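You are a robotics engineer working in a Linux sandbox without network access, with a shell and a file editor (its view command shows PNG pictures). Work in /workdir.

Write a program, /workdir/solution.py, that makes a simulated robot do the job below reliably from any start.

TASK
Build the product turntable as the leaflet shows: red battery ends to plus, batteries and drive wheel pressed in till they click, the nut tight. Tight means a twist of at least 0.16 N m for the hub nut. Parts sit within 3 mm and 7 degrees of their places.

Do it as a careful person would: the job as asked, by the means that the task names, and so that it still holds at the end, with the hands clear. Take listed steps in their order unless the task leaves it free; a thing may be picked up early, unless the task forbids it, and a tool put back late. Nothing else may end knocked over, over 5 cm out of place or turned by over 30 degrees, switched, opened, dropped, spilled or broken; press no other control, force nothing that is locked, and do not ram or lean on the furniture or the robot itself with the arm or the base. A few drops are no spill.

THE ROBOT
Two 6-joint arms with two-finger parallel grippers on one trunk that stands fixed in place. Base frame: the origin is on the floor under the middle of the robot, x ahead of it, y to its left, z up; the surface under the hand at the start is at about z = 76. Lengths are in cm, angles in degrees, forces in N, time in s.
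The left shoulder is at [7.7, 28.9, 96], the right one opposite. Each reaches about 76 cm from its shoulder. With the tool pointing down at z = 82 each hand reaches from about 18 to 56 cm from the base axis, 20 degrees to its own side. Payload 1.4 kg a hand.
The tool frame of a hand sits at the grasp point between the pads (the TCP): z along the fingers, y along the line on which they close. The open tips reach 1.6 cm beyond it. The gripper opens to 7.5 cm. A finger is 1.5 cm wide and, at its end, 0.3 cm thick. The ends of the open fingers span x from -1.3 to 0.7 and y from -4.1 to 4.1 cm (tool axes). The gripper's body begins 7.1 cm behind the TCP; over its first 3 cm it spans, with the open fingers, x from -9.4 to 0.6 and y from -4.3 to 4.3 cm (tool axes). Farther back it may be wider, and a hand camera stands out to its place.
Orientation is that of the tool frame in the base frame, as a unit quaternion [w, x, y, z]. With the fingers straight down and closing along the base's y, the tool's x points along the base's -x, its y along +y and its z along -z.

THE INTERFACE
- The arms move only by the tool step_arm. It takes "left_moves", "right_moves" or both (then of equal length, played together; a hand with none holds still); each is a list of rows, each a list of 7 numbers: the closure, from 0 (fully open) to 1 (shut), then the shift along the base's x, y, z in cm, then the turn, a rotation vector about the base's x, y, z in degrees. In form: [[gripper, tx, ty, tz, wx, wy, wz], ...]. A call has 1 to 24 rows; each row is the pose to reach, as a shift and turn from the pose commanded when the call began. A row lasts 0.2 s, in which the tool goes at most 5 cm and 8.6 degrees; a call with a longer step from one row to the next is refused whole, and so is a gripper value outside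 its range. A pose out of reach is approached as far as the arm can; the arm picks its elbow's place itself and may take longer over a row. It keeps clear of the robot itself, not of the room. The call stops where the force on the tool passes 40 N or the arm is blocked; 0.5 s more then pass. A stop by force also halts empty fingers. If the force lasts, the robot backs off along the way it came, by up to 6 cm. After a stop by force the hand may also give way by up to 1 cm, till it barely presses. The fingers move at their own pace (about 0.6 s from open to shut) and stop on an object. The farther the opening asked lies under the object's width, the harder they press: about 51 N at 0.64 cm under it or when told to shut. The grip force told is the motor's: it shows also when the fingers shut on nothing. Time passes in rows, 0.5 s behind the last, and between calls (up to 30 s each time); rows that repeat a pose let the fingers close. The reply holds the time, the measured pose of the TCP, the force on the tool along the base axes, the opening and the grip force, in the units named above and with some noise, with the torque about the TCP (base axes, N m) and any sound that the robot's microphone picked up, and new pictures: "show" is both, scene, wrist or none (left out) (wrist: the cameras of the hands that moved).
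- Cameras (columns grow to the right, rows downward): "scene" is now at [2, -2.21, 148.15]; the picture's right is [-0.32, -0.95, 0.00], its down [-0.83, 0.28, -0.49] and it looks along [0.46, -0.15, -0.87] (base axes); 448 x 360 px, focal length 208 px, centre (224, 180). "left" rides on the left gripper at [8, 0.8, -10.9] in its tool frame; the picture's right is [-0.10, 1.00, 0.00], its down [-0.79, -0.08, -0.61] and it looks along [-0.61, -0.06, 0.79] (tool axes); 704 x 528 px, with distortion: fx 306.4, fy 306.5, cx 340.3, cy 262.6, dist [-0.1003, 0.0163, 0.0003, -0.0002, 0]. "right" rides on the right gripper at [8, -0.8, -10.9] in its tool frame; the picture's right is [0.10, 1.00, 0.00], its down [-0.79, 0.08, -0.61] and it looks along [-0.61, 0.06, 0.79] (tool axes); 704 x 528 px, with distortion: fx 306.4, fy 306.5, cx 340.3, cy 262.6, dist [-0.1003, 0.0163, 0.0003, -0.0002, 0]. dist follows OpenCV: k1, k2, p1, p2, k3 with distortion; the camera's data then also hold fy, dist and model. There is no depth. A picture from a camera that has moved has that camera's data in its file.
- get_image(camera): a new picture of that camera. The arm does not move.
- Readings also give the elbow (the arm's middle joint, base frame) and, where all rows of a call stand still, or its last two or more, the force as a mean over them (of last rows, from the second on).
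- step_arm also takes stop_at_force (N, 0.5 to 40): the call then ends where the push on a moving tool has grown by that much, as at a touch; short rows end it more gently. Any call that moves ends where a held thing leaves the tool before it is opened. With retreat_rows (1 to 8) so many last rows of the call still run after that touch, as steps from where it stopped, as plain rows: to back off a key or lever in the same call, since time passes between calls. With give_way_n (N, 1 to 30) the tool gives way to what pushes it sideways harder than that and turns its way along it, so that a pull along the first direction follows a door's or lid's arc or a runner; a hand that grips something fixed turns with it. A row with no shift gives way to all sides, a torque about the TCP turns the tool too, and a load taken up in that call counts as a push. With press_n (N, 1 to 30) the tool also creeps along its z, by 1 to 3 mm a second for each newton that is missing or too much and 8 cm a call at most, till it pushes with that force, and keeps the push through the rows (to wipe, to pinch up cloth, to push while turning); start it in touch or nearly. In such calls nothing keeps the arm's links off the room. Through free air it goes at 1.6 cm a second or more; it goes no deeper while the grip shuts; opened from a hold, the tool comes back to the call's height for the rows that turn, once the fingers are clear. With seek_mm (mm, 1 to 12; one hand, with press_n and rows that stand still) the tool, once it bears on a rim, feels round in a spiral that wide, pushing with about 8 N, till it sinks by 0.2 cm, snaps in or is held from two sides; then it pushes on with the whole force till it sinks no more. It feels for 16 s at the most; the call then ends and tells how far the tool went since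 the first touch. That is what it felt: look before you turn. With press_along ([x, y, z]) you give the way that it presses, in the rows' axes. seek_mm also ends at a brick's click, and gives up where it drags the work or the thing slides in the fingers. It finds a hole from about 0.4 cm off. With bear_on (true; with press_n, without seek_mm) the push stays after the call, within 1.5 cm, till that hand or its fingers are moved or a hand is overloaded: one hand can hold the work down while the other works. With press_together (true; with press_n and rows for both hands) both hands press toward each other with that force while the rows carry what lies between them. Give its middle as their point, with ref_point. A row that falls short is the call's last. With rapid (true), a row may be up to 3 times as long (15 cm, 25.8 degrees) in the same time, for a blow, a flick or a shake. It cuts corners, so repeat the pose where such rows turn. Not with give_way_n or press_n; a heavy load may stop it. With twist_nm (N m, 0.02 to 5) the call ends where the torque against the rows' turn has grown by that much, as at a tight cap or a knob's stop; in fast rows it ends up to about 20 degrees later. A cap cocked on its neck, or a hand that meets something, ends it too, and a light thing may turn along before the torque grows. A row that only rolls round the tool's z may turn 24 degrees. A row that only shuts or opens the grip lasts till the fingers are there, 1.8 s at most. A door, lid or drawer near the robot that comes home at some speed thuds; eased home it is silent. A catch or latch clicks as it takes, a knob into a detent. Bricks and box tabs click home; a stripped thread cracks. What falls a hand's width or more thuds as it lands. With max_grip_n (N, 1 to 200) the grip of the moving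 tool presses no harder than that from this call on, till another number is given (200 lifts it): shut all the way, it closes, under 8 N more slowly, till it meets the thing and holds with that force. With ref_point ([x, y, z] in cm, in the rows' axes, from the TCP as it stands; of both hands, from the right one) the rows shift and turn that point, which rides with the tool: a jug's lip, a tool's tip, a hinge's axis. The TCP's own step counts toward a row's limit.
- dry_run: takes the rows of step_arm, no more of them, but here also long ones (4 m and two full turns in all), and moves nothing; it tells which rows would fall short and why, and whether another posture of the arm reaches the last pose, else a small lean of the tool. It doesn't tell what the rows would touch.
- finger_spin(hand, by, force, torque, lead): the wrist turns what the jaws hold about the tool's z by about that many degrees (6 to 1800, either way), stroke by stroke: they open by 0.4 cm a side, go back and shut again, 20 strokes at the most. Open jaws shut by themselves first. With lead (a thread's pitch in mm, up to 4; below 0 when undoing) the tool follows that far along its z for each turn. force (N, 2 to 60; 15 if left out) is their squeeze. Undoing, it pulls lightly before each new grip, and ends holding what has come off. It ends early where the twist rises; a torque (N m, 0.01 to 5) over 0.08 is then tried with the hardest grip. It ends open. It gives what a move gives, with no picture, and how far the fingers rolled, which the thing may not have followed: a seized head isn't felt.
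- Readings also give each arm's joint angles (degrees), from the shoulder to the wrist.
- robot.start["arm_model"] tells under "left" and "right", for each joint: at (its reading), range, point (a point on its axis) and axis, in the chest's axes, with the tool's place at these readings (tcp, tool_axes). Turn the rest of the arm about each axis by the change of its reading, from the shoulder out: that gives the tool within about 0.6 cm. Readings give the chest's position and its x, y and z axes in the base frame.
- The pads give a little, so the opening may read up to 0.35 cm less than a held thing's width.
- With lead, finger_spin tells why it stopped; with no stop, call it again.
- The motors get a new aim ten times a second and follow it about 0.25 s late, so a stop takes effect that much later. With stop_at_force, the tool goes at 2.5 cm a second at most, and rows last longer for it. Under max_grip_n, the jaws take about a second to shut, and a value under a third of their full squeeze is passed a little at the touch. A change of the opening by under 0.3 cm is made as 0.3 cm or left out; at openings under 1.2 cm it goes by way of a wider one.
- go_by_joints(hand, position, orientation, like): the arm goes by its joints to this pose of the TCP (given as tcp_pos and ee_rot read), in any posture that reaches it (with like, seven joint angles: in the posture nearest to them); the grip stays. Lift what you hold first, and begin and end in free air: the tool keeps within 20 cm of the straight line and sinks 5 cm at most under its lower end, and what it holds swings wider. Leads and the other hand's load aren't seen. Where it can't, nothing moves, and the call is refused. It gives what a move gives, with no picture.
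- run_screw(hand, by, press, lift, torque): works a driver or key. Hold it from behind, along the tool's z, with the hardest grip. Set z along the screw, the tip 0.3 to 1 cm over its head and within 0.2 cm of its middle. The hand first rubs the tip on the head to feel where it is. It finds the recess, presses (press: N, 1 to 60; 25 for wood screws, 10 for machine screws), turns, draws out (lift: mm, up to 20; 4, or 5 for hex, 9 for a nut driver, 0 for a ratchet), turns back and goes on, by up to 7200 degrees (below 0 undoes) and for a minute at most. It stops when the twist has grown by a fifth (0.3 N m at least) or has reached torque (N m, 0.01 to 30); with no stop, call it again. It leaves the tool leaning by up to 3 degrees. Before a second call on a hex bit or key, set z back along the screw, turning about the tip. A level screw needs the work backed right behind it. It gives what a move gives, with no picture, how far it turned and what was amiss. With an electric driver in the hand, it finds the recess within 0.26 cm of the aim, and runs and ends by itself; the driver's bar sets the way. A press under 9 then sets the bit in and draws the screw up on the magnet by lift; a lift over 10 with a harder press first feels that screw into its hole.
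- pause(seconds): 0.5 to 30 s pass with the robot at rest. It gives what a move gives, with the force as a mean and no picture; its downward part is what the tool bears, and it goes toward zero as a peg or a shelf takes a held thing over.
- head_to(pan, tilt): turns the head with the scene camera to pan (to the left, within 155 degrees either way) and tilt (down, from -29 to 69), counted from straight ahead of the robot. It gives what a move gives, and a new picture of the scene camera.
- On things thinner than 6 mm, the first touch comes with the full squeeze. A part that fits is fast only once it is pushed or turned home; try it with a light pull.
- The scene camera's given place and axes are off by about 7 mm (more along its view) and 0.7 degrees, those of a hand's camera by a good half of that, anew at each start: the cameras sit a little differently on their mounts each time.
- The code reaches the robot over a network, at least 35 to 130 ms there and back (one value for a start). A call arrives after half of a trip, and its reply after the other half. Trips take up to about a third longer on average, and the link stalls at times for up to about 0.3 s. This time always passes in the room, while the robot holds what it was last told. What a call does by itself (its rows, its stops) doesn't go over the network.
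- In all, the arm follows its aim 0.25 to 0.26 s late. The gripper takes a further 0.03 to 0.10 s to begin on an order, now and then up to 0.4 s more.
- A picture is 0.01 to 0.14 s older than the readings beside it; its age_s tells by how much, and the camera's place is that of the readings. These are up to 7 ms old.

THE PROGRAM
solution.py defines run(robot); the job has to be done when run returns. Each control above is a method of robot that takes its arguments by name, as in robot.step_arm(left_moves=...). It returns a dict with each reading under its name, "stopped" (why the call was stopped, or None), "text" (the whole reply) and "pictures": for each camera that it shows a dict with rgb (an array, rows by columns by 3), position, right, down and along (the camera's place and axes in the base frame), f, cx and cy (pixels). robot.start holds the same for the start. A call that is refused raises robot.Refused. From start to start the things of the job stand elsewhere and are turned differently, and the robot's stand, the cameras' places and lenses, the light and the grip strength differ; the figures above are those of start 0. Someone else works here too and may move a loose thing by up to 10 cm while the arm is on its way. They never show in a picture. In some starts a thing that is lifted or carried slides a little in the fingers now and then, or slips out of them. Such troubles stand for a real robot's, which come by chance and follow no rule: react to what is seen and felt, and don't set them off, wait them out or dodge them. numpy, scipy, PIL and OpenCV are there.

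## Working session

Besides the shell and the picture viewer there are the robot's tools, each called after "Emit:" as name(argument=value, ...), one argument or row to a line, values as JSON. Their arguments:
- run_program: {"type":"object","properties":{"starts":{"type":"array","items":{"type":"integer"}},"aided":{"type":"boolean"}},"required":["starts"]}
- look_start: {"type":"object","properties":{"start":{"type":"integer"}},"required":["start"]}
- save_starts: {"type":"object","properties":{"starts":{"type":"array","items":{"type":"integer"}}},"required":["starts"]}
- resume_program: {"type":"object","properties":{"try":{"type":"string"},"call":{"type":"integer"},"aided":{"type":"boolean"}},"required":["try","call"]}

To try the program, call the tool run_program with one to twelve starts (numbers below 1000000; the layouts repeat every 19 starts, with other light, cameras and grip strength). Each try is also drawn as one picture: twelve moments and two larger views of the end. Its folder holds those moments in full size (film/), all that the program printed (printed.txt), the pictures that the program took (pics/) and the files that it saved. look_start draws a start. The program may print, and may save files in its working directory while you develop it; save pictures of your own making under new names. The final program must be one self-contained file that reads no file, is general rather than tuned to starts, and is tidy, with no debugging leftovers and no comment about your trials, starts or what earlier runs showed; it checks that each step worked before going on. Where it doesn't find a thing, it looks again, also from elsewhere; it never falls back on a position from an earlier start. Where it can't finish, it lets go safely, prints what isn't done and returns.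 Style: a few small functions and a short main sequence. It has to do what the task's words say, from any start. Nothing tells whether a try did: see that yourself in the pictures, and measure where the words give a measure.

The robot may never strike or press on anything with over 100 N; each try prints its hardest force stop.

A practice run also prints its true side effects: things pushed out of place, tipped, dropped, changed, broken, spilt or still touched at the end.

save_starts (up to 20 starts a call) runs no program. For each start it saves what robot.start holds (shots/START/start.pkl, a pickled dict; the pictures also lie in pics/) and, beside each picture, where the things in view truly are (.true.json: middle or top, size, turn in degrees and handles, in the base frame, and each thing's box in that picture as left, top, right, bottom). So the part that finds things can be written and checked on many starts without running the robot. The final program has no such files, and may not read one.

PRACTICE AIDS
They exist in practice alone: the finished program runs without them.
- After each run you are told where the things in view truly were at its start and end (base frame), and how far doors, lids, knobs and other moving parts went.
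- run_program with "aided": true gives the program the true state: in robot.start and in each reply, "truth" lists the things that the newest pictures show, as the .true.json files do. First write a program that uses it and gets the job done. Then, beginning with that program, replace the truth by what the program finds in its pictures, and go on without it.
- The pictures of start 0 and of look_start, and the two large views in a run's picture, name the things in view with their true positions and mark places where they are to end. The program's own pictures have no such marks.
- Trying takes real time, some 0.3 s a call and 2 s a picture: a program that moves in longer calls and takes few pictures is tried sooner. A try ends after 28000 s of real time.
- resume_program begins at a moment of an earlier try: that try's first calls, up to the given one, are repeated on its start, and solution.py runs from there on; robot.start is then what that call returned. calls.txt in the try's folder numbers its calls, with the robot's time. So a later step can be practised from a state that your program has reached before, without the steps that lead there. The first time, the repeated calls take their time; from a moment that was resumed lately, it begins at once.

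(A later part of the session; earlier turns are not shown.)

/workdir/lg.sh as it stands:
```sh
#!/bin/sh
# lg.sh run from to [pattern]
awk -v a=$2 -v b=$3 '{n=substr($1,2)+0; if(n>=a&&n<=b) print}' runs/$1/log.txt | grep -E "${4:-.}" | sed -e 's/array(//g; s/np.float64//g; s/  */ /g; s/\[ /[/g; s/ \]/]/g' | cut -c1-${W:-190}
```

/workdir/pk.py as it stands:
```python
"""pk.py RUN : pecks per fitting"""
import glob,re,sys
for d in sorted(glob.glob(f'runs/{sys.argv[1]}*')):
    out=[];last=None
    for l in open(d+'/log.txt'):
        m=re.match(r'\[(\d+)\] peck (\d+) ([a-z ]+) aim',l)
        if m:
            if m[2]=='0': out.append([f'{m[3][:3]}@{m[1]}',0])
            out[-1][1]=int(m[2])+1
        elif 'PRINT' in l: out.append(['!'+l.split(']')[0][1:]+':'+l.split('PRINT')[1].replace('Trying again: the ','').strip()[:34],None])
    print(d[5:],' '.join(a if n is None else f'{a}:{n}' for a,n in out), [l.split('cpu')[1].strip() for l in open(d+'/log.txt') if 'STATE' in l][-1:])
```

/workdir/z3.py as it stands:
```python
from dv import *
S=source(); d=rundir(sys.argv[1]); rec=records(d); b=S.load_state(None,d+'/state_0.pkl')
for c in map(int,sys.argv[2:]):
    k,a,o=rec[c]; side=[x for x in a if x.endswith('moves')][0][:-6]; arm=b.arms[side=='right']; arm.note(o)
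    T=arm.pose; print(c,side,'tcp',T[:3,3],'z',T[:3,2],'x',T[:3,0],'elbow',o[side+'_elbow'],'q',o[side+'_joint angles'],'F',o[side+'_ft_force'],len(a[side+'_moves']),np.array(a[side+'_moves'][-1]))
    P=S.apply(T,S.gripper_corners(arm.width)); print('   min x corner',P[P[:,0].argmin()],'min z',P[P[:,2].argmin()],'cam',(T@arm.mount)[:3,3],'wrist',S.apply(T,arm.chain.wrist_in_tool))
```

Emit:
run_program(
  starts=[76,77,79,80,82,86,87,88,91,92,93,94],
  aided=true,
)

```text
start 76: the program ran to its end; ended at 1099 s after 699 calls; force stops 0; side effects: none; picture: runs/036_start76/film.png
truly, at the start (base frame, cm): turntable base middle [41.5, -11.7, 80.7], turned -91.0 degrees; roller middle [29.9, 8.8, 77.8], turned -118.0 degrees; roller middle [36.4, 0.4, 78.4], turned -101.0 degrees; roller middle [43.0, 1.8, 78.5], turned 127.0 degrees; motor middle [44.8, 13.9, 78.4], turned -25.0 degrees; platter middle [37.9, -41.4, 78.2], turned 21.0 degrees; plinth middle [54.5, -5.6, 78.9], turned 80.0 degrees; battery middle [55.4, -23.7, 77.5], turned 148.0 degrees; battery middle [55.0, -13.6, 77.5], turned 97.0 degrees; drive wheel middle [40.2, 10.5, 77.3], turned 69.0 degrees; hub nut middle [51.3, 13.8, 77.5], turned -80.0 degrees; ribbed parts board middle [42.6, 3.3, 77.2], turned -91.0 degrees; birch work board middle [43.4, -14.0, 76.4], turned -91.0 degrees; demonstration ear block middle [56.5, 38.4, 78.1], turned -90.0 degrees
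truly, at the end (base frame, cm): turntable base middle [41.5, -11.6, 80.7], turned -93.0 degrees; motor middle [41.2, -17.6, 79.2], turned -68.0 degrees; platter middle [41.5, -11.6, 81.7], turned 53.0 degrees; plinth middle [41.4, -11.6, 83.8], turned -13.0 degrees; hub nut middle [41.5, -11.6, 84.1], turned -152.0 degrees; demonstration ear block middle [56.5, 38.4, 78.1], turned -90.0 degrees; birch work board middle [43.4, -14.0, 76.4], turned -91.0 degrees; table tripod middle [60.1, -67.8, 94.2], turned -90.0 degrees; mobile phone middle [55.3, -75.5, 108.4], turned -112.0 degrees
truly, parts that move: right mouse button slides from 0 (shut) to 1 (open) mm: -0 at the start, -0 to -0 on the way, -0 at the end; mouse wheel turns from 0 (shut) to 360 (open) degrees: -0 at the start, -0 to -0 on the way, -0 at the end
Trying again: the roller is held askew.
The turntable is built.

start 77: the program ran to its end; ended at 898 s after 537 calls; force stops 1, the hardest at 40 N; side effects: none; picture: runs/036_start77/film.png
truly, at the start (base frame, cm): turntable base middle [30.7, -9.4, 80.7], turned 77.0 degrees; roller middle [54.2, -14.7, 76.9], turned -163.0 degrees; roller middle [35.2, 12.4, 77.8], turned 112.0 degrees; roller middle [36.7, 6.1, 78.4], turned 87.0 degrees; motor middle [47.7, 15.0, 78.4], turned 77.0 degrees; platter middle [34.3, -30.7, 78.2], turned -179.0 degrees; plinth middle [51.4, -21.6, 78.9], turned 88.0 degrees; battery middle [34.0, 18.8, 77.3], turned 107.0 degrees; battery middle [41.7, 5.0, 78.3], turned -70.0 degrees; drive wheel middle [39.9, 15.1, 77.3], turned 142.0 degrees; hub nut middle [47.6, -2.0, 77.5], turned 108.0 degrees; birch work board middle [37.2, -10.2, 76.4], turned -90.0 degrees; ribbed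 parts board middle [36.2, 7.1, 77.2], turned -90.0 degrees; demonstration ear block middle [51.5, 43.4, 78.1], turned -90.0 degrees; turntable leaflet middle [70.4, 4.5, 89.3], turned -78.0 degrees
truly, at the end (base frame, cm): turntable base middle [30.5, -9.2, 80.7], turned 75.0 degrees; roller middle [54.2, -14.7, 76.9], turned -163.0 degrees; roller middle [35.3, 12.4, 77.8], turned 112.0 degrees; roller middle [36.6, 6.1, 78.4], turned 88.0 degrees; motor middle [47.7, 15.0, 78.4], turned 77.0 degrees; platter middle [34.4, -30.7, 78.2], turned -179.0 degrees; plinth middle [51.4, -21.6, 78.9], turned 88.0 degrees; battery middle [50.8, 27.0, 76.7], turned 118.0 degrees; battery middle [40.0, -1.0, 77.5], turned 151.0 degrees; drive wheel middle [40.0, 15.1, 77.3], turned 142.0 degrees; hub nut middle [47.6, -2.0, 77.5], turned 108.0 degrees; demonstration ear block middle [51.5, 43.4, 78.1], turned -90.0 degrees; table tripod middle [55.1, -62.8, 94.2], turned -90.0 degrees; mobile phone middle [50.3, -70.5, 108.4], turned -112.0 degrees; pocket camera middle [55.0, -65.1, 109.4], turned -112.0 degrees; camera swivel arm middle [55.6, -63.5, 114.3], turned to -0.0 degrees (shut -90.0, open 90.0)
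truly, parts that move: camera swivel arm turns from -90 (shut) to 90 (open) degrees: -0 at the start, -0 to -0 on the way, -0 at the end; camera head turns from -45 (shut) to 45 (open) degrees: -0 at the start, -0 to -0 on the way, -0 at the end; right mouse button slides from 0 (shut) to 1 (open) mm: -0 at the start, -0 to -0 on the way, -0 at the end
Trying again: the battery isn't held as it should be.
Trying again: the battery isn't held as it should be.
Trying again: the battery isn't held as it should be.
Trying again: the battery isn't held as it should be.
Trying again: the battery isn't held as it should be.
Trying again: the right arm was stopped: stopped in row 1 (right hand): the force on the tool passed its limit at 40 N (the readings are from after the stop); the commanded pose is now the measured one.
Trying again: the battery is held askew.
Trying again: the battery isn't held as it should be.
Trying again: the battery isn't held as it should be.
Stopped: the battery could not be fitted. Not done: battery, battery, motor, drive wheel, roller, roller, roller, platter, hub nut, plinth.

start 79: the program ran to its end; ended at 1283 s after 835 calls; force stops 0; side effects: none; picture: runs/036_start79/film.png
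truly, at the start (base frame, cm): turntable base middle [41.8, -16.1, 80.7], turned -169.0 degrees; roller middle [59.0, -13.9, 77.8], turned -65.0 degrees; roller middle [50.7, 9.1, 77.7], turned 172.0 degrees; roller middle [42.3, -6.7, 77.8], turned -2.0 degrees; motor middle [29.7, -2.0, 77.2], turned 86.0 degrees; platter middle [43.1, -41.1, 78.2], turned -112.0 degrees; plinth middle [61.8, -27.4, 78.9], turned 143.0 degrees; battery middle [59.9, -6.0, 77.5], turned 150.0 degrees; battery middle [38.9, 13.1, 77.5], turned -168.0 degrees; drive wheel middle [46.0, 11.3, 77.3], turned -90.0 degrees; hub nut middle [58.2, 11.4, 77.5], turned 1.0 degrees; ribbed parts board middle [46.5, 3.2, 77.2], turned -90.0 degrees; birch work board middle [47.5, -14.0, 76.4], turned -90.0 degrees; demonstration ear block middle [61.5, 38.4, 78.1], turned -90.0 degrees
truly, at the end (base frame, cm): turntable base middle [41.8, -16.1, 80.7], turned -169.0 degrees; motor middle [35.9, -17.2, 79.2], turned -126.0 degrees; platter middle [41.8, -16.1, 81.7], turned -44.0 degrees; plinth middle [41.8, -16.3, 83.8], turned 136.0 degrees; hub nut middle [41.8, -16.1, 84.1], turned -10.0 degrees; demonstration ear block middle [61.5, 38.4, 78.1], turned -90.0 degrees; birch work board middle [47.5, -14.0, 76.4], turned -90.0 degrees
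truly, parts that move: right mouse button slides from 0 (shut) to 1 (open) mm: -0 at the start, -0 to -0 on the way, -0 at the end; mouse wheel turns from 0 (shut) to 360 (open) degrees: -0 at the start, -0 to -0 on the way, -0 at the end
The turntable is built.

start 80: the program ran to its end; ended at 2586 s after 1963 calls; force stops 0; side effects: none; picture: runs/036_start80/film.png
truly, at the start (base frame, cm): turntable base middle [50.6, 1.5, 80.7], turned -91.0 degrees; roller middle [39.2, 23.1, 77.8], turned 163.0 degrees; roller middle [45.4, 16.6, 78.4], turned -94.0 degrees; motor middle [34.9, 1.8, 77.2], turned -92.0 degrees; platter middle [50.4, -24.4, 78.2], turned -173.0 degrees; plinth middle [68.4, -1.9, 78.7], turned -75.0 degrees; battery middle [67.8, 10.8, 77.3], turned 167.0 degrees; battery middle [57.3, 22.1, 77.5], turned -160.0 degrees; drive wheel middle [47.9, 24.3, 77.3], turned -177.0 degrees; hub nut middle [62.6, 27.1, 77.5], turned -121.0 degrees; birch work board middle [52.5, -0.7, 76.4], turned -91.0 degrees; ribbed parts board middle [51.7, 16.5, 77.2], turned -91.0 degrees
truly, at the end (base frame, cm): turntable base middle [50.5, 1.4, 80.7], turned -91.0 degrees; roller middle [41.6, -9.1, 77.8], turned -60.0 degrees; roller middle [45.3, 16.5, 78.4], turned -97.0 degrees; roller middle [40.7, -14.8, 77.8], turned -147.0 degrees; motor middle [50.5, -4.5, 79.2], turned -178.0 degrees; platter middle [50.4, -24.5, 78.2], turned -173.0 degrees; plinth middle [68.6, -1.9, 78.7], turned -76.0 degrees; battery middle [47.9, 2.7, 78.7], turned -91.0 degrees; battery middle [53.3, 2.6, 78.7], turned -91.0 degrees; drive wheel middle [50.5, -4.5, 80.5], turned 152.0 degrees; hub nut middle [62.6, 27.0, 77.5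], turned -121.0 degrees; ribbed parts board middle [51.6, 16.1, 77.2], turned -93.0 degrees; mobile phone middle [65.3, -60.4, 108.4], turned -112.0 degrees; table tripod middle [70.1, -52.7, 94.2], turned -90.0 degrees
truly, parts that move: right mouse button slides from 0 (shut) to 1 (open) mm: -0 at the start, -0 to -0 on the way, -0 at the end; mouse wheel turns from 0 (shut) to 360 (open) degrees: -0 at the start, -0 to -0 on the way, -0 at the end; left mouse button slides from 0 (shut) to 1 (open) mm: -0 at the start, -0 to -0 on the way, -0 at the end; camera swivel arm turns from -90 (shut) to 90 (open) degrees: -0 at the start, -0 to -0 on the way, -0 at the end; camera head turns from -45 (shut) to 45 (open) degrees: -0 at the start, -0 to -0 on the way, -0 at the end
Trying again: the left arm was stopped: stopped in row 5 (left hand): the held thing left the tool; the commanded pose is now the measured one.
Trying again: the roller doesn't go into its place.
Trying again: the roller doesn't go into its place.
Trying again: the roller is held askew.
Trying again: the roller doesn't go into its place.
Trying again: the roller isn't held as it should be.
Trying again: the roller doesn't go into its place.
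Trying again: the roller doesn't go into its place.
Trying again: the roller doesn't go into its place.
Stopped: the roller could not be fitted. Not done: roller, roller, roller, platter, hub nut, plinth.

start 82: the program ran to its end; ended at 1112 s after 675 calls; force stops 0; side effects: none; picture: runs/036_start82/film.png
truly, at the start (base frame, cm): turntable base middle [45.4, -1.7, 80.7], turned -85.0 degrees; roller middle [60.3, 12.0, 77.8], turned -47.0 degrees; roller middle [45.7, 11.0, 78.5], turned 68.0 degrees; roller middle [49.3, 13.1, 78.6], turned -113.0 degrees; motor middle [59.1, 18.4, 78.4], turned -172.0 degrees; platter middle [43.4, -26.8, 78.2], turned 97.0 degrees; plinth middle [60.5, -13.7, 78.9], turned 132.0 degrees; battery middle [34.6, -7.3, 77.5], turned 88.0 degrees; battery middle [47.3, -12.9, 77.5], turned -3.0 degrees; drive wheel middle [43.9, 21.4, 77.3], turned -85.0 degrees; hub nut middle [58.2, 24.8, 77.5], turned -24.0 degrees; ribbed parts board middle [45.1, 13.3, 77.2], turned -85.0 degrees; birch work board middle [47.5, -3.8, 76.4], turned -85.0 degrees; mobile phone middle [60.3, -65.5, 108.4], turned -112.0 degrees; table tripod middle [65.1, -57.8, 94.2], turned -90.0 degrees; pocket camera middle [65.0, -60.1, 109.4], turned -112.0 degrees
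truly, at the end (base frame, cm): turntable base middle [45.3, -1.7, 80.7], turned -85.0 degrees; motor middle [45.8, -7.6, 79.2], turned 152.0 degrees; platter middle [45.3, -1.8, 81.7], turned 43.0 degrees; plinth middle [45.3, -1.8, 83.8], turned 21.0 degrees; hub nut middle [45.3, -1.7, 84.1], turned -52.0 degrees; demonstration ear block middle [61.5, 48.4, 78.1], turned -90.0 degrees; mobile phone middle [60.3, -65.5, 108.4], turned -112.0 degrees; table tripod middle [65.1, -57.8, 94.2], turned -90.0 degrees; ribbed parts board middle [45.1, 13.4, 77.2], turned -85.0 degrees; pocket camera middle [65.0, -60.1, 109.4], turned -112.0 degrees; camera swivel arm middle [65.6, -58.5, 114.3], turned to -0.0 degrees (shut -90.0, open 90.0); camera head middle [65.3, -59.6, 114.6], turned to -0.0 degrees (shut -45.0, open 45.0)
truly, parts that move: right mouse button slides from 0 (shut) to 1 (open) mm: -0 at the start, -0 to -0 on the way, -0 at the end; mouse wheel turns from 0 (shut) to 360 (open) degrees: -0 at the start, -0 to -0 on the way, -0 at the end; camera swivel arm turns from -90 (shut) to 90 (open) degrees: -0 at the start, -0 to -0 on the way, -0 at the end; ear plug case lid turns from 0 (shut) to 170 (open) degrees: 26 at the start, 26 to 26 on the way, 26 at the end; left mouse button slides from 0 (shut) to 1 (open) mm: -0 at the start, -0 to -0 on the way, -0 at the end; camera head turns from -45 (shut) to 45 (open) degrees: -0 at the start, -0 to -0 on the way, -0 at the end
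The turntable is built.

start 86: the program ran to its end; ended at 1731 s after 1149 calls; force stops 0; side effects: none; picture: runs/036_start86/film.png
truly, at the start (base frame, cm): turntable base middle [51.8, 2.8, 80.7], turned -86.0 degrees; roller middle [68.7, 18.1, 76.9], turned 80.0 degrees; roller middle [51.3, 13.2, 77.7], turned -17.0 degrees; roller middle [55.6, 24.4, 77.8], turned -50.0 degrees; motor middle [46.3, 31.5, 77.2], turned 2.0 degrees; platter middle [46.5, -23.6, 78.2], turned -43.0 degrees; plinth middle [66.7, -9.6, 78.9], turned -8.0 degrees; battery middle [38.5, 2.2, 77.3], turned 19.0 degrees; battery middle [66.6, 4.0, 77.5], turned 31.0 degrees; drive wheel middle [50.8, 25.9, 77.3], turned -86.0 degrees; hub nut middle [37.9, 9.3, 76.9], turned 70.0 degrees; ribbed parts board middle [51.9, 17.8, 77.2], turned -86.0 degrees; birch work board middle [54.0, 0.7, 76.4], turned -86.0 degrees
truly, at the end (base frame, cm): turntable base middle [51.9, 3.0, 80.7], turned -92.0 degrees; motor middle [51.6, -2.9, 79.2], turned 72.0 degrees; platter middle [51.9, 3.0, 81.7], turned -13.0 degrees; plinth middle [52.0, 3.0, 83.8], turned -131.0 degrees; ribbed parts board middle [51.9, 17.8, 77.2], turned -86.0 degrees; mobile phone middle [65.3, -60.5, 108.4], turned -112.0 degrees
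truly, parts that move: right mouse button slides from 0 (shut) to 1 (open) mm: -0 at the start, -0 to -0 on the way, -0 at the end; mouse wheel turns from 0 (shut) to 360 (open) degrees: -0 at the start, -0 to -0 on the way, -0 at the end; left mouse button slides from 0 (shut) to 1 (open) mm: -0 at the start, -0 to -0 on the way, -0 at the end; ear plug case lid turns from 0 (shut) to 170 (open) degrees: 26 at the start, 26 to 26 on the way, 26 at the end
Trying again: the right arm doesn't get to its aim.
Trying again: the base isn't where it was.
The turntable is built.

start 87: the program ran to its end; ended at 1440 s after 985 calls; force stops 0; side effects: none; picture: runs/036_start87/film.png
truly, at the start (base frame, cm): turntable base middle [35.3, 2.2, 80.7], turned -91.0 degrees; roller middle [23.1, 7.4, 77.8], turned -165.0 degrees; roller middle [31.0, 16.9, 78.6], turned -160.0 degrees; roller middle [30.5, 24.8, 77.8], turned -22.0 degrees; motor middle [20.0, 27.3, 77.2], turned -93.0 degrees; platter middle [41.4, -21.0, 78.2], turned 0.0 degrees; plinth middle [53.4, 7.0, 78.7], turned -50.0 degrees; battery middle [42.2, 27.4, 77.5], turned 134.0 degrees; battery middle [49.1, 23.0, 77.5], turned 173.0 degrees; drive wheel middle [36.2, 25.3, 77.3], turned -91.0 degrees; hub nut middle [53.1, 17.7, 76.9], turned 71.0 degrees; ribbed parts board middle [36.6, 17.2, 77.2], turned -91.0 degrees; birch work board middle [37.3, -0.1, 76.4], turned -91.0 degrees; demonstration ear block middle [51.5, 53.4, 78.1], turned -90.0 degrees; turntable leaflet middle [68.9, 8.1, 89.3], turned -93.0 degrees
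truly, at the end (base frame, cm): turntable base middle [35.4, 2.4, 80.7], turned -98.0 degrees; motor middle [34.6, -3.5, 79.2], turned 159.0 degrees; platter middle [35.5, 2.4, 81.7], turned 93.0 degrees; plinth middle [35.5, 2.4, 83.8], turned -42.0 degrees; table tripod middle [55.1, -52.8, 94.2], turned -90.0 degrees; mobile phone middle [50.3, -60.5, 108.4], turned -112.0 degrees; demonstration ear block middle [51.5, 53.4, 78.1], turned -90.0 degrees; pocket camera middle [55.0, -55.1, 109.4], turned -112.0 degrees; camera swivel arm middle [55.6, -53.5, 114.3], turned to -0.0 degrees (shut -90.0, open 90.0); camera head middle [55.3, -54.6, 114.6], turned to -0.0 degrees (shut -45.0, open 45.0); ribbed parts board middle [36.6, 17.2, 77.2], turned -91.0 degrees; camera cable middle [66.4, -48.1, 89.2]
truly, parts that move: camera swivel arm turns from -90 (shut) to 90 (open) degrees: -0 at the start, -0 to -0 on the way, -0 at the end; right mouse button slides from 0 (shut) to 1 (open) mm: -0 at the start, -0 to -0 on the way, -0 at the end; mouse wheel turns from 0 (shut) to 360 (open) degrees: -0 at the start, -0 to -0 on the way, -0 at the end; camera head turns from -45 (shut) to 45 (open) degrees: -0 at the start, -0 to -0 on the way, -0 at the end
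Trying again: the motor isn't where it was.
The turntable is built.

start 88: the program ran to its end; ended at 1036 s after 666 calls; force stops 0; side effects: none; picture: runs/036_start88/film.png
truly, at the start (base frame, cm): turntable base middle [34.4, -8.7, 80.7], turned -91.0 degrees; roller middle [23.1, 3.6, 77.8], turned 18.0 degrees; roller middle [36.1, 4.0, 78.5], turned -29.0 degrees; roller middle [28.8, 12.3, 77.7], turned 163.0 degrees; motor middle [22.6, -1.0, 78.4], turned -61.0 degrees; platter middle [40.6, -35.4, 78.2], turned -141.0 degrees; plinth middle [51.6, -12.2, 78.8], turned 117.0 degrees; battery middle [49.9, 9.1, 77.5], turned 2.0 degrees; battery middle [49.2, 1.8, 77.5], turned 98.0 degrees; drive wheel middle [39.2, 12.6, 77.3], turned 167.0 degrees; hub nut middle [22.5, 19.0, 76.7], turned 60.0 degrees; birch work board middle [36.3, -11.0, 76.4], turned -91.0 degrees; ribbed parts board middle [35.8, 6.3, 77.2], turned -91.0 degrees; turntable leaflet middle [69.3, -5.9, 89.3], turned -83.0 degrees; demonstration ear block middle [51.5, 43.4, 78.1], turned -90.0 degrees
truly, at the end (base frame, cm): turntable base middle [34.5, -8.6, 80.7], turned -98.0 degrees; motor middle [33.8, -14.5, 79.2], turned 47.0 degrees; platter middle [34.5, -8.6, 81.7], turned -65.0 degrees; plinth middle [34.4, -8.7, 83.8], turned 57.0 degrees; hub nut middle [34.5, -8.6, 84.1], turned 62.0 degrees; demonstration ear block middle [51.5, 43.4, 78.1], turned -90.0 degrees; table tripod middle [55.1, -62.8, 94.2], turned -90.0 degrees; mobile phone middle [50.3, -70.5, 108.4], turned -112.0 degrees; pocket camera middle [55.0, -65.1, 109.4], turned -112.0 degrees; camera swivel arm middle [55.6, -63.5, 114.3], turned to -0.0 degrees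 (shut -90.0, open 90.0); camera head middle [55.3, -64.6, 114.6], turned to -0.0 degrees (shut -45.0, open 45.0); birch work board middle [36.3, -11.0, 76.4], turned -91.0 degrees; camera cable middle [66.4, -58.1, 89.2]; ribbed parts board middle [35.9, 6.2, 77.2], turned -91.0 degrees
truly, parts that move: camera swivel arm turns from -90 (shut) to 90 (open) degrees: -0 at the start, -0 to -0 on the way, -0 at the end; right mouse button slides from 0 (shut) to 1 (open) mm: -0 at the start, -0 to -0 on the way, -0 at the end; camera head turns from -45 (shut) to 45 (open) degrees: -0 at the start, -0 to -0 on the way, -0 at the end; mouse wheel turns from 0 (shut) to 360 (open) degrees: -0 at the start, -0 to -0 on the way, -0 at the end; left mouse button slides from 0 (shut) to 1 (open) mm: -0 at the start, -0 to -0 on the way, -0 at the end
The turntable is built.

start 91: the program ran to its end; ended at 1070 s after 721 calls; force stops 0; side effects: none; picture: runs/036_start91/film.png
truly, at the start (base frame, cm): turntable base middle [35.5, -11.8, 80.7], turned -90.0 degrees; roller middle [27.1, 0.3, 78.6], turned 6.0 degrees; roller middle [31.7, 9.3, 77.7], turned 129.0 degrees; roller middle [37.0, 3.2, 78.4], turned -90.0 degrees; motor middle [25.8, 9.7, 78.4], turned -122.0 degrees; platter middle [27.6, -38.2, 78.1], turned 173.0 degrees; plinth middle [50.7, -16.7, 78.9], turned -179.0 degrees; battery middle [48.4, 5.5, 77.9], turned 160.0 degrees; battery middle [47.5, -7.7, 77.5], turned -64.0 degrees; drive wheel middle [31.9, 12.1, 77.3], turned -78.0 degrees; hub nut middle [46.9, 11.4, 77.5], turned -77.0 degrees; ribbed parts board middle [36.5, 3.2, 77.2], turned -90.0 degrees; birch work board middle [37.5, -14.0, 76.4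], turned -90.0 degrees; demonstration ear block middle [51.5, 38.4, 78.1], turned -90.0 degrees; turntable leaflet middle [66.2, -14.8, 89.3], turned -86.0 degrees
truly, at the end (base frame, cm): turntable base middle [35.5, -11.8, 80.7], turned -91.0 degrees; motor middle [35.4, -17.8, 79.2], turned -152.0 degrees; platter middle [35.5, -11.8, 81.7], turned 53.0 degrees; plinth middle [35.5, -11.8, 83.8], turned 32.0 degrees; hub nut middle [35.5, -11.8, 84.1], turned 177.0 degrees; demonstration ear block middle [51.5, 38.4, 78.1], turned -90.0 degrees; table tripod middle [55.1, -67.8, 94.2], turned -90.0 degrees; birch work board middle [37.5, -14.0, 76.4], turned -90.0 degrees; pocket camera middle [55.0, -70.1, 109.4], turned -112.0 degrees; mobile phone middle [50.3, -75.5, 108.4], turned -112.0 degrees; camera swivel arm middle [55.6, -68.5, 114.3], turned to -0.0 degrees (shut -90.0, open 90.0); camera head middle [55.3, -69.6, 114.6], turned to -0.0 degrees (shut -45.0, open 45.0)
truly, parts that move: right mouse button slides from 0 (shut) to 1 (open) mm: -0 at the start, -0 to -0 on the way, -0 at the end; camera swivel arm turns from -90 (shut) to 90 (open) degrees: -0 at the start, -0 to -0 on the way, -0 at the end; camera head turns from -45 (shut) to 45 (open) degrees: -0 at the start, -0 to -0 on the way, -0 at the end; mouse wheel turns from 0 (shut) to 360 (open) degrees: -0 at the start, -0 to -0 on the way, -0 at the end; left mouse button slides from 0 (shut) to 1 (open) mm: -0 at the start, -0 to -0 on the way, -0 at the end
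The turntable is built.

start 92: the program ran to its end; ended at 1150 s after 709 calls; force stops 0; side effects: none; picture: runs/036_start92/film.png
truly, at the start (base frame, cm): turntable base middle [34.5, 2.7, 80.7], turned -91.0 degrees; roller middle [48.4, 19.2, 77.8], turned -179.0 degrees; roller middle [29.5, 12.0, 77.7], turned -93.0 degrees; roller middle [36.1, 15.0, 78.5], turned 136.0 degrees; motor middle [50.9, 24.5, 78.4], turned -101.0 degrees; platter middle [39.5, -24.4, 78.2], turned 114.0 degrees; plinth middle [47.2, -2.4, 78.9], turned -179.0 degrees; battery middle [47.1, 4.4, 77.5], turned -163.0 degrees; battery middle [22.4, 28.2, 77.5], turned -170.0 degrees; drive wheel middle [35.4, 25.8, 77.3], turned -91.0 degrees; hub nut middle [42.7, 26.7, 77.5], turned -174.0 degrees; ribbed parts board middle [35.8, 17.7, 77.2], turned -91.0 degrees; table tripod middle [55.1, -52.8, 94.2], turned -90.0 degrees; birch work board middle [36.5, 0.4, 76.4], turned -91.0 degrees; camera cable middle [66.4, -48.1, 89.2]; demonstration ear block middle [51.5, 53.4, 78.1], turned -90.0 degrees
truly, at the end (base frame, cm): turntable base middle [34.6, 3.0, 80.7], turned -109.0 degrees; motor middle [32.8, -2.7, 79.2], turned -144.0 degrees; platter middle [34.6, 3.0, 81.7], turned 109.0 degrees; plinth middle [34.7, 3.0, 83.8], turned -137.0 degrees; hub nut middle [34.6, 3.0, 84.1], turned -79.0 degrees; table tripod middle [55.1, -52.8, 94.2], turned -90.0 degrees; mobile phone middle [50.3, -60.5, 108.4], turned -112.0 degrees; pocket camera middle [55.0, -55.1, 109.4], turned -112.0 degrees; camera swivel arm middle [55.6, -53.5, 114.3], turned to -0.0 degrees (shut -90.0, open 90.0); camera head middle [55.3, -54.6, 114.6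], turned to -0.0 degrees (shut -45.0, open 45.0); demonstration ear block middle [51.5, 53.4, 78.1], turned -90.0 degrees; ribbed parts board middle [35.7, 17.8, 77.2], turned -91.0 degrees; camera cable middle [66.4, -48.1, 89.2]
truly, parts that move: camera swivel arm turns from -90 (shut) to 90 (open) degrees: -0 at the start, -0 to -0 on the way, -0 at the end; right mouse button slides from 0 (shut) to 1 (open) mm: -0 at the start, -0 to -0 on the way, -0 at the end; camera head turns from -45 (shut) to 45 (open) degrees: -0 at the start, -0 to -0 on the way, -0 at the end; mouse wheel turns from 0 (shut) to 360 (open) degrees: -0 at the start, -0 to -0 on the way, -0 at the end; left mouse button slides from 0 (shut) to 1 (open) mm: -0 at the start, -0 to -0 on the way, -0 at the end
Trying again: the base isn't where it was.
The turntable is built.

start 93: the program ran to its end; ended at 1385 s after 1011 calls; force stops 0; side effects: none; picture: runs/036_start93/film.png
truly, at the start (base frame, cm): turntable base middle [50.5, -6.8, 80.7], turned -90.0 degrees; roller middle [39.7, 15.7, 77.8], turned -14.0 degrees; roller middle [56.2, 10.5, 78.6], turned 158.0 degrees; roller middle [47.0, 15.5, 77.8], turned -43.0 degrees; motor middle [44.0, 16.3, 78.4], turned -90.0 degrees; platter middle [45.7, -27.2, 78.2], turned 179.0 degrees; plinth middle [66.0, -12.4, 78.9], turned -47.0 degrees; battery middle [36.9, 6.5, 77.2], turned -173.0 degrees; battery middle [57.7, 19.8, 77.3], turned -73.0 degrees; drive wheel middle [48.2, 17.5, 77.3], turned 2.0 degrees; hub nut middle [38.3, 0.1, 77.5], turned 112.0 degrees; ribbed parts board middle [51.5, 8.2, 77.2], turned -90.0 degrees; birch work board middle [52.5, -9.0, 76.4], turned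 -90.0 degrees
truly, at the end (base frame, cm): turntable base middle [50.6, -6.8, 80.7], turned -90.0 degrees; roller middle [45.3, -9.7, 80.2], turned -152.0 degrees; roller middle [50.5, -0.8, 80.2], turned -91.0 degrees; motor middle [50.5, -12.8, 79.2], turned -91.0 degrees; platter middle [50.6, -6.8, 81.7], turned -23.0 degrees; plinth middle [50.5, -6.9, 83.8], turned -104.0 degrees; battery middle [53.2, -5.6, 78.8], turned -89.0 degrees
truly, parts that move: right mouse button slides from 0 (shut) to 1 (open) mm: -0 at the start, -0 to -0 on the way, -0 at the end; mouse wheel turns from 0 (shut) to 360 (open) degrees: -0 at the start, -0 to -0 on the way, -0 at the end; ear plug case lid turns from 0 (shut) to 170 (open) degrees: 26 at the start, 26 to 26 on the way, 26 at the end; left mouse button slides from 0 (shut) to 1 (open) mm: -0 at the start, -0 to -0 on the way, -0 at the end
The turntable is built.

start 94: the program ran to its end; ended at 1275 s after 867 calls; force stops 0; side effects: none; picture: runs/036_start94/film.png
truly, at the start (base frame, cm): turntable base middle [40.5, -11.8, 80.7], turned -90.0 degrees; roller middle [59.3, 2.2, 77.0], turned 91.0 degrees; roller middle [36.2, -3.1, 77.8], turned -171.0 degrees; roller middle [39.5, 8.6, 77.7], turned -178.0 degrees; motor middle [26.7, 13.0, 78.0], turned 123.0 degrees; platter middle [34.6, -35.1, 78.2], turned 35.0 degrees; plinth middle [52.8, -27.3, 78.9], turned -53.0 degrees; battery middle [33.1, 11.8, 77.5], turned 112.0 degrees; battery middle [54.9, -14.2, 77.5], turned -129.0 degrees; drive wheel middle [39.0, 12.1, 77.3], turned 1.0 degrees; hub nut middle [56.6, 14.8, 77.1], turned 105.0 degrees; birch work board middle [42.5, -14.0, 76.4], turned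 -90.0 degrees; ribbed parts board middle [41.5, 3.2, 77.2], turned -90.0 degrees; demonstration ear block middle [56.5, 38.4, 78.1], turned -90.0 degrees
truly, at the end (base frame, cm): turntable base middle [40.4, -11.7, 80.7], turned -90.0 degrees; motor middle [40.4, -17.6, 79.2], turned 16.0 degrees; platter middle [40.4, -11.6, 81.7], turned 118.0 degrees; plinth middle [40.3, -11.6, 83.8], turned -22.0 degrees; hub nut middle [40.4, -11.7, 84.1], turned -74.0 degrees; demonstration ear block middle [56.5, 38.4, 78.1], turned -90.0 degrees; birch work board middle [42.5, -14.0, 76.4], turned -90.0 degrees; table tripod middle [60.1, -67.8, 94.2], turned -90.0 degrees; mobile phone middle [55.3, -75.5, 108.4], turned -112.0 degrees; pocket camera middle [60.0, -70.1, 109.4], turned -112.0 degrees; camera swivel arm middle [60.6, -68.5, 114.3], turned to -0.0 degrees (shut -90.0, open 90.0)
truly, parts that move: right mouse button slides from 0 (shut) to 1 (open) mm: -0 at the start, -0 to -0 on the way, -0 at the end; mouse wheel turns from 0 (shut) to 360 (open) degrees: -0 at the start, -0 to -0 on the way, -0 at the end; camera swivel arm turns from -90 (shut) to 90 (open) degrees: -0 at the start, -0 to -0 on the way, -0 at the end; ear plug case lid turns from 0 (shut) to 170 (open) degrees: 26 at the start, 26 to 26 on the way, 26 at the end; left mouse button slides from 0 (shut) to 1 (open) mm: -0 at the start, -0 to -0 on the way, -0 at the end
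Trying again: the motor has shifted in the fingers.
Trying again: the motor isn't where it was.
Trying again: the motor isn't where it was.
The turntable is built.
```

```bash
cd /workdir; python pk.py 036; W=210 ./lg.sh 036_start77 0 600 "plan|PRINT|>>|fused|width|at part|peck|found bat"
```

```text
036_start76 bat@56:1 bat@88:2 mot@159:1 dri@192:1 rol@230:1 rol@266:1 !292:roller is held askew. rol@336:1 pla@381:3 hub@436:1 pli@683:2 !698:The turntable is built. ['131 wall 1380']
036_start77 !42:battery isn't held as it should be !62:battery isn't held as it should be !83:battery isn't held as it should be !104:battery isn't held as it should be !124:battery isn't held as it should be bat@159:7 !272:right arm was stopped: stopped in  bat@311:10 !448:battery is held askew. !469:battery isn't held as it should be !501:battery isn't held as it should be !536:Stopped: the battery could not be  ['58 wall 344']
036_start79 bat@57:1 bat@86:1 mot@164:2 dri@213:1 rol@272:1 rol@302:1 rol@332:1 pla@364:16 hub@581:1 pli@818:2 !834:The turntable is built. ['194 wall 1633']
036_start80 bat@85:1 !113:left arm was stopped: stopped in r bat@183:1 mot@249:1 dri@286:1 rol@319:10 rol@430:10 !526:roller doesn't go into its place. rol@567:10 rol@664:10 !765:roller doesn't go into its place. rol@802:10 !897:roller is held askew. rol@973:10 rol@1080:10 !1182:roller doesn't go into its place. !1209:roller isn't held as it should be. rol@1240:10 rol@1354:10 !1454:roller doesn't go into its place. rol@1517:10 rol@1618:10 !1702:roller doesn't go into its place. rol@1743:10 rol@1848:10 !1949:roller doesn't go into its place. !1962:Stopped: the roller could not be f ['170 wall 1016']
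036_start82 bat@57:1 bat@117:1 mot@155:1 dri@192:1 rol@254:1 rol@286:1 rol@319:1 pla@360:2 hub@415:1 pli@670:1 !674:The turntable is built. ['154 wall 1449']
036_start86 bat@55:1 bat@133:1 mot@193:1 dri@227:1 !281:right arm doesn't get to its aim. rol@325:9 rol@444:10 rol@552:10 rol@702:1 !723:base isn't where it was. pla@774:1 hub@808:2 pli@1144:1 !1148:The turntable is built. ['247 wall 1907']
036_start87 bat@86:1 bat@143:1 !186:motor isn't where it was. mot@252:1 dri@286:1 rol@323:1 rol@354:1 rol@386:1 pla@425:20 pla@658:3 hub@720:1 pli@980:1 !984:The turntable is built. ['225 wall 1747']
036_start88 bat@56:1 bat@91:1 mot@122:2 dri@167:1 rol@205:1 rol@237:1 rol@298:1 pla@337:2 hub@392:2 pli@661:1 !665:The turntable is built. ['120 wall 1285']
036_start91 bat@56:1 bat@91:1 mot@123:1 dri@156:1 rol@188:1 rol@222:1 rol@283:1 pla@315:10 hub@463:1 pli@705:2 !720:The turntable is built. ['131 wall 1389']
036_start92 bat@56:1 bat@124:1 mot@160:1 dri@194:1 rol@229:1 rol@265:1 rol@327:1 pla@369:1 hub@406:1 !652:base isn't where it was. pli@704:1 !708:The turntable is built. ['154 wall 1407']
036_start93 bat@55:1 bat@88:3 mot@143:1 dri@200:1 rol@236:1 rol@265:1 rol@323:1 pla@359:20 pla@661:1 hub@701:3 pli@996:2 !1010:The turntable is built. ['175 wall 1770']
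036_start94 bat@58:1 bat@89:1 mot@122:10 !212:motor has shifted in the fingers. !235:motor isn't where it was. !250:motor isn't where it was. mot@283:1 dri@316:1 rol@380:1 rol@409:1 rol@439:1 pla@477:1 hub@510:9 pli@843:3 !866:The turntable is built. ['153 wall 1576']
[28] found battery 3.82 [41.53 4.63 78.07] [0.45 -0.89 -0.11]
[28] found battery 3.5 [33.88 18.5 77.25] [-0.36 0.93 -0.]
[32] fused [33.91 18.35 76.73] [-0.26 0.93 -0.24] 0.74 [([34.0, 18.8, 77.3], 107.0, 15)]
[32] plan battery to 0 left grip 23 take 0.2 end 3.7 total 3.9 direct 3.9 [27.12 -10.28 78.69] [0.24 0.97 0.]
[41] at part [0.04 -0.05 0.01 0.04 0.03 -0.05] [-3.1 1.6 0.4]
[42] width 0.0 1.4
[42] PRINT Trying again: the battery isn't held as it should be.
[53] fused [35.05 18.66 76.57] [-0.27 0.93 -0.24] 0.82 [([35.0, 19.1, 77.2], 108.0, 103)]
[53] plan battery to 0 left grip 15 take 1.4 end 3.6 total 5.0 direct 5.0 [27.27 -10.22 78.77] [0.24 0.97 0.01]
[61] at part [0.1 -0.14 0.02 0.38 0.13 -0.17] [-0.1 0.1 -1.]
[62] width 0.0 1.4
[62] PRINT Trying again: the battery isn't held as it should be.
[73] fused [37.19 19.39 76.6] [-0.32 0.93 -0.17] 0.85 [([37.2, 19.9, 77.1], 110.0, 57)]
[73] plan battery to 0 left grip 17 take 3.5 end 3.7 total 7.1 direct 7.1 [27.23 -10.17 78.77] [0.24 0.97 0.01]
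[82] at part [0.04 -0. 0.03 0.03 0.14 -0.14] [-0.5 -0.9 -0.9]
[83] width 0.0 1.4
[83] PRINT Trying again: the battery isn't held as it should be.
[94] fused [37.15 19.18 76.61] [-0.32 0.93 -0.19] 0.71 [([37.2, 19.7, 77.1], 110.0, 64)]
[94] plan battery to 0 left grip 17 take 1.4 end 2.6 total 3.9 direct 3.9 [27.2 -10.17 78.76] [0.24 0.97 0.01]
[103] at part [0.07 -0.14 -0.03 0.19 0.17 0.03] [-1.8 0.9 0.4]
[104] width 0.0 1.4
[104] PRINT Trying again: the battery isn't held as it should be.
[115] fused [37.08 19.06 76.5] [-0.38 0.9 -0.19] 0.79 [([37.0, 19.6, 77.1], 114.0, 63)]
[115] plan battery to 0 left grip 23 take -0.2 end 5.7 total 5.5 direct 5.5 [27.21 -10.2 78.76] [0.24 0.97 0.01]
[123] at part [0.11 -0.12 -0.06 0.32 0.39 -0.1] [2. -2.5 0.1]
[124] width 0.0 1.4
[124] PRINT Trying again: the battery isn't held as it should be.
[135] fused [41.36 4.35 77.88] [0.32 -0.95 0.] 0.82 [([41.7, 5.0, 78.3], -70.0, 0)]
[135] plan battery to 0 right grip 60 take 3.1 end 6.9 total 10.0 direct 10.0 [27.24 -10.14 78.75] [0.24 0.97 0.01]
[144] at part [-0.12 -0.04 -0. 0.22 -0.03 0.29] [0.7 -1.4 1.1]
[145] width 1.28 1.4
[159] peck 0 battery aim [0. -0.01] at [-0.17 0.06 0.73] chance 0.56 err [0.01 0. 0.02] ray [0.42 -0.09 -0.9] [([-1.48, 2.84, 2.9]), 11)]
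[181] peck 1 battery aim [-0.01 -0.01] at [0.05 -0.1 0.32] chance 0.96 err [-0.06 0.02 0.18] ray [0.43 -0.09 -0.9] [([-1.33, 2.67, 2.7]), 15)]
[202] peck 2 battery aim [0.1 -0.01] at [-0.09 -0.06 0.26] chance 0.98 err [-0.01 0.03 0.19] ray [0.44 -0.08 -0.89] [([-1.65, 2.7 , 2.7]), 16)]
[223] peck 3 battery aim [0.07 -0.] at [0.11 -0.07 0.36] chance 0.98 err [-0.03 0.02 0.18] ray [0.45 -0.08 -0.89] [([-1.65, 2.7 , 2.7]), 14)]
[242] peck 4 battery aim [0.07 0.] at [0.51 -0.44 0.64] chance 0.18 err [-0.05 0.03 0.25] ray [0.45 -0.08 -0.89] [([-1.34, 2.26, 2.8]), 12)]
[254] peck 5 battery aim [0.04 0.02] at [0.86 -0.65 0.67] chance 0.02 err [-0.08 0.02 0.34] ray [0.45 -0.08 -0.89] [([-0.98, 2.03, 2.8]), 10)]
[264] peck 6 battery aim [0.01 0.06] at [0.88 -0.67 0.7] chance 0.00 err [-0.1 0.02 0.37] ray [0.46 -0.08 -0.89] [([-0.98, 2.03, 2.8]), 11)]
[272] >> step_arm stopped in row 1 (right hand): the force on the tool passed its limit at 40 N (the readings are from after the stop); the commanded pose is now the measured one stopped in row 1 (right hand): 
[272] PRINT Trying again: the right arm was stopped: stopped in row 1 (right hand): the force on the tool passed its limit at 40 N (the readings are from after the stop); the commanded pose is now the measured 
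[287] fused [40.84 5.95 77.68] [0.3 -0.95 -0.] 0.69 [([41.0, 6.4, 78.3], -71.0, 0)]
[287] plan battery to 0 right grip 60 take 6.5 end 8.3 total 14.8 direct 14.8 [27.15 -10.08 78.81] [0.25 0.97 0.01]
[296] at part [-0.04 0.09 -0.09 -0.14 0.02 0.19] [-1.2 -1.5 0.2]
[297] width 1.28 1.4
[311] peck 0 battery aim [0.01 -0.01] at [-0.13 -0.06 0.39] chance 0.93 err [0.03 0.01 0.06] ray [0.4 -0.09 -0.91] [([-1.43, 2.65, 2.7]), 13)]
[334] peck 1 battery aim [-0.01 0.] at [0.13 -0.08 0.26] chance 0.85 err [-0.07 0.03 0.22] ray [0.41 -0.09 -0.91] [([-1.33, 2.65, 2.6]), 15)]
[354] peck 2 battery aim [0.01 0.] at [0.15 -0.08 0.23] chance 0.80 err [-0.14 0.04 0.32] ray [0.42 -0.09 -0.9] [([-1.45, 2.72, 2.7]), 16)]
[374] peck 3 battery aim [0.04 -0.] at [0.04 -0.03 0.26] chance 0.79 err [-0.14 0.04 0.32] ray [0.43 -0.09 -0.9] [([-1.74, 2.64, 2.6]), 17)]
[396] peck 4 battery aim [0.04 -0.] at [0.84 -0.57 0.52] chance 0.27 err [-0.29 0.05 0.58] ray [0.43 -0.09 -0.9] [([-1.08, 2.09, 2.7]), 11)]
[405] peck 5 battery aim [0.36 -0.07] at [0.88 -0.42 0.59] chance 0.02 err [-0.35 0.03 0.68] ray [0.44 -0.09 -0.9] [([-1.13, 2.29, 2.8]), 13)]
[416] peck 6 battery aim [0.25 0.08] at [0.91 -0.36 0.65] chance 0.00 err [-0.32 0.02 0.62] ray [0.44 -0.09 -0.9] [([-1.06, 2.41, 2.7]), 11)]
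[428] peck 7 battery aim [0.13 0.12] at [0.91 -0.3 0.66] chance 0.00 err [-0.29 0.02 0.6] ray [0.44 -0.09 -0.9] [([-1.06, 2.41, 2.7]), 12)]
[437] peck 8 battery aim [0.12 0.13] at [0.92 -0.53 0.69] chance 0.00 err [-0.27 0.02 0.58] ray [0.44 -0.09 -0.9] [([-1.01, 2.21, 2.8]), 11)]
[445] peck 9 battery aim [0.14 0.11] at [0.93 -0.45 0.71] chance 0.00 err [-0.24 0.03 0.53] ray [0.44 -0.09 -0.89] [([-1.01, 2.21, 2.8]), 11)]
[448] PRINT Trying again: the battery is held askew.
[462] fused [40.46 7.3 77.71] [0.12 -0.99 -0.03] 0.84 [([40.6, 7.9, 78.3], -81.0, 9)]
[462] plan battery to 26 left grip 54 take 5.6 end 0.1 total 15.9 direct 33.3 [40.04 -0.97 77.5] [0.87 0.5 0.]
[468] at part [0.04 0.04 -0.06 0.09 0.08 0.06] [-1.9 3.2 -0.7]
[469] width 0.0 1.4
[469] PRINT Trying again: the battery isn't held as it should be.
[482] fused False False 0 []
[488] found battery 3.54 [43.4 22.55 76.37] [-0.47 0.88 0.09]
[492] fused [43.45 22.46 76.17] [-0.46 0.89 0.01] 0.85 [([43.4, 23.0, 76.7], 118.0, 153)]
[492] plan battery to 0 left grip 23 take 1.8 end 3.0 total 4.8 direct 4.8 [26.97 -9.86 78.8] [0.28 0.96 0.01]
[500] at part [0.03 -0.05 0.11 0.1 0.06 0.08] [-3.8 1.9 1.3]
[501] width 0.0 1.4
[501] PRINT Trying again: the battery isn't held as it should be.
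[512] fused [40.55 7.25 77.57] [-0.02 -1. 0.01] 0.82 [([40.8, 7.9, 78.1], -90.0, 1)]
[512] plan battery to 30 right grip 12 take 6.1 end 0.7 total 15.4 direct 15.5 [40.04 -0.97 77.5] [-0.87 0.5 0.]
[523] at part [0.11 0.05 -0.03 -0.19 0.24 0.16] [-1.2 -1.4 0.1]
[524] width 1.26 1.4
[536] PRINT Stopped: the battery could not be fitted. Not done: battery, battery, motor, drive wheel, roller, roller, roller, platter, hub nut, plinth.
```

```bash
cd /workdir && grep -h "calibrated" runs/036_*/log.txt | cut -c1-170 | head -6; W=210 ./lg.sh 036_start77 28 43; python z3.py 036_start77 41 42 | cut -c1-200; cat pv.py; python pv.py 036_start77 35 38 43
```

```text
[15] calibrated right [ 0.   -0.49 -0.15 -2.22  1.09  1.24 -0.    0.    0.07] [0.17 0.03 0.16 0.2  0.23 0.11]
[28] calibrated left [-2.21  0.73 -0.42  3.13 -0.03 -1.39  0.06  0.02  0.04] [0.09 0.16 0.17 0.14 0.48 0.12]
[15] calibrated right [-0.   -0.47  0.85  2.11  0.13 -0.32 -0.    0.    0.09] [0.16 0.1  0.11 0.3  0.43 0.1 ]
[28] calibrated left [ 1.3   0.46  0.64 -2.27  0.88 -1.05 -0.05  0.04 -0.03] [0.06 0.62 0.63 0.06 0.29 0.19]
[15] calibrated right [-0.   -1.02  0.16 -2.86 -0.48  0.42 -0.    0.    0.02] [0.12 0.06 0.15 0.23 0.31 0.21]
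[29] calibrated left [-1.72  1.04 -0.76  5.36  4.21 -0.58  0.06  0.03  0.05] [0.29 0.15 0.15 0.1  0.42 0.09]
[28] calibrated left [1.3 0.46 0.64 -2.27 0.88 -1.05 -0.05 0.04 -0.03] [0.06 0.62 0.63 0.06 0.29 0.19]
[28] found platter 3.26 [33.35 -31.57 78.03] [0.01 0.01 1.]
[28] found plinth 3.65 [50.74 -22.45 78.74] [0.07 0.03 1.]
[28] found drive wheel 3.79 [39.75 14.62 77.46] [0.01 0. 1.]
[28] found battery 3.82 [41.53 4.63 78.07] [0.45 -0.89 -0.11]
[28] found battery 3.5 [33.88 18.5 77.25] [-0.36 0.93 -0.]
[28] found roller 3.9 [36.51 5.68 78.12] [0.09 1. 0.02]
[28] found roller 3.54 [52.31 -15.48 77.68] [0.24 0.97 -0.03]
[28] found roller 3.37 [35.06 12.08 77.78] [-0.27 0.96 -0.04]
[28] found motor 3.12 [47.29 14.39 78.08] [0.01 0.02 1.]
[28] found hub nut 3.16 [47.06 -2.74 77.4] [-0.04 -0.02 1.]
[28] STATE 0 call 28 cpu 58 wall 344
[30] inspect battery [([33.69, 18.84, 77.28]), [-0.28, 0.95, -0.14]), 0.87)]
[32] inspect battery [([33.81, 18.18, 77.03]), [-0.38, 0.93, -0.05]), 0.84)]
[32] fused [33.91 18.35 76.73] [-0.26 0.93 -0.24] 0.74 [([34.0, 18.8, 77.3], 107.0, 15)]
[32] plan battery to 0 left grip 23 take 0.2 end 3.7 total 3.9 direct 3.9 [27.12 -10.28 78.69] [0.24 0.97 0.]
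[34] see_part 0.9 [-0.05 0.09 0.12] 0.5
[36] settled 2 [-0.1 0.01 -0.07]
[37] see_part 0.84 [-0.02 0.15 0.17] 1.3
[39] settled 2 [-0.04 -0.01 -0.04]
[41] settled 1 [-0.06 0.03 -0.01]
[41] at part [0.04 -0.05 0.01 0.04 0.03 -0.05] [-3.1 1.6 0.4]
[42] width 0.0 1.4
[42] PRINT Trying again: the battery isn't held as it should be.
41 left tcp [33.63 19.17 78.45] z [ 0.01 -0.04 -1.  ] x [-0.27  0.96 -0.04] elbow [17.91, 24.3, 119.9] q [25.5, 25.1, 0.0, 120.4, 34.2, 87.4, -46.7] F [-3.1, 1.6, 0.4] 2 [ 0.65  0.76 -0.37  0.63 -0.8 
   min x corner [ 28.36  20.22 100.37] min z [31.97 19.42 76.57] cam [31.94 26.93 88.67] wrist [34.62 15.6  95.25]
42 left tcp [33.88 19.26 78.9 ] z [ 0.03 -0.03 -1.  ] x [-0.26  0.96 -0.04] elbow [17.59, 24.39, 120.1] q [25.5, 24.3, 0.0, 120.3, 34.4, 88.2, -46.7] F [-1.5, 0.7, 1.6] 2 [ 1.  0.  0.  0.  0.  0. -0.]
   min x corner [ 28.26  20.15 100.74] min z [33.49 19.86 77.02] cam [32.04 26.95 89.15] wrist [34.59 15.56 95.69]
"""pv.py RUN call call ... : tile of the pictures taken at (or next after) these calls"""
from dv import *
d=rundir(sys.argv[1]); rec=records(d); ims=[]
for c in map(int,sys.argv[2:]):
    i=next(i for i in range(c,len(rec)) if rec[i][2].get('pictures'))
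    im=cv2.imread(next(iter(rec[i][2]['pictures'].values()))['file']); im=cv2.resize(im,(704,528)); cv2.putText(im,str(i),(8,24),0,.8,(0,255,255),2); ims.append(im)
tile(ims,min(len(ims),int(os.environ.get('C',2))))
```

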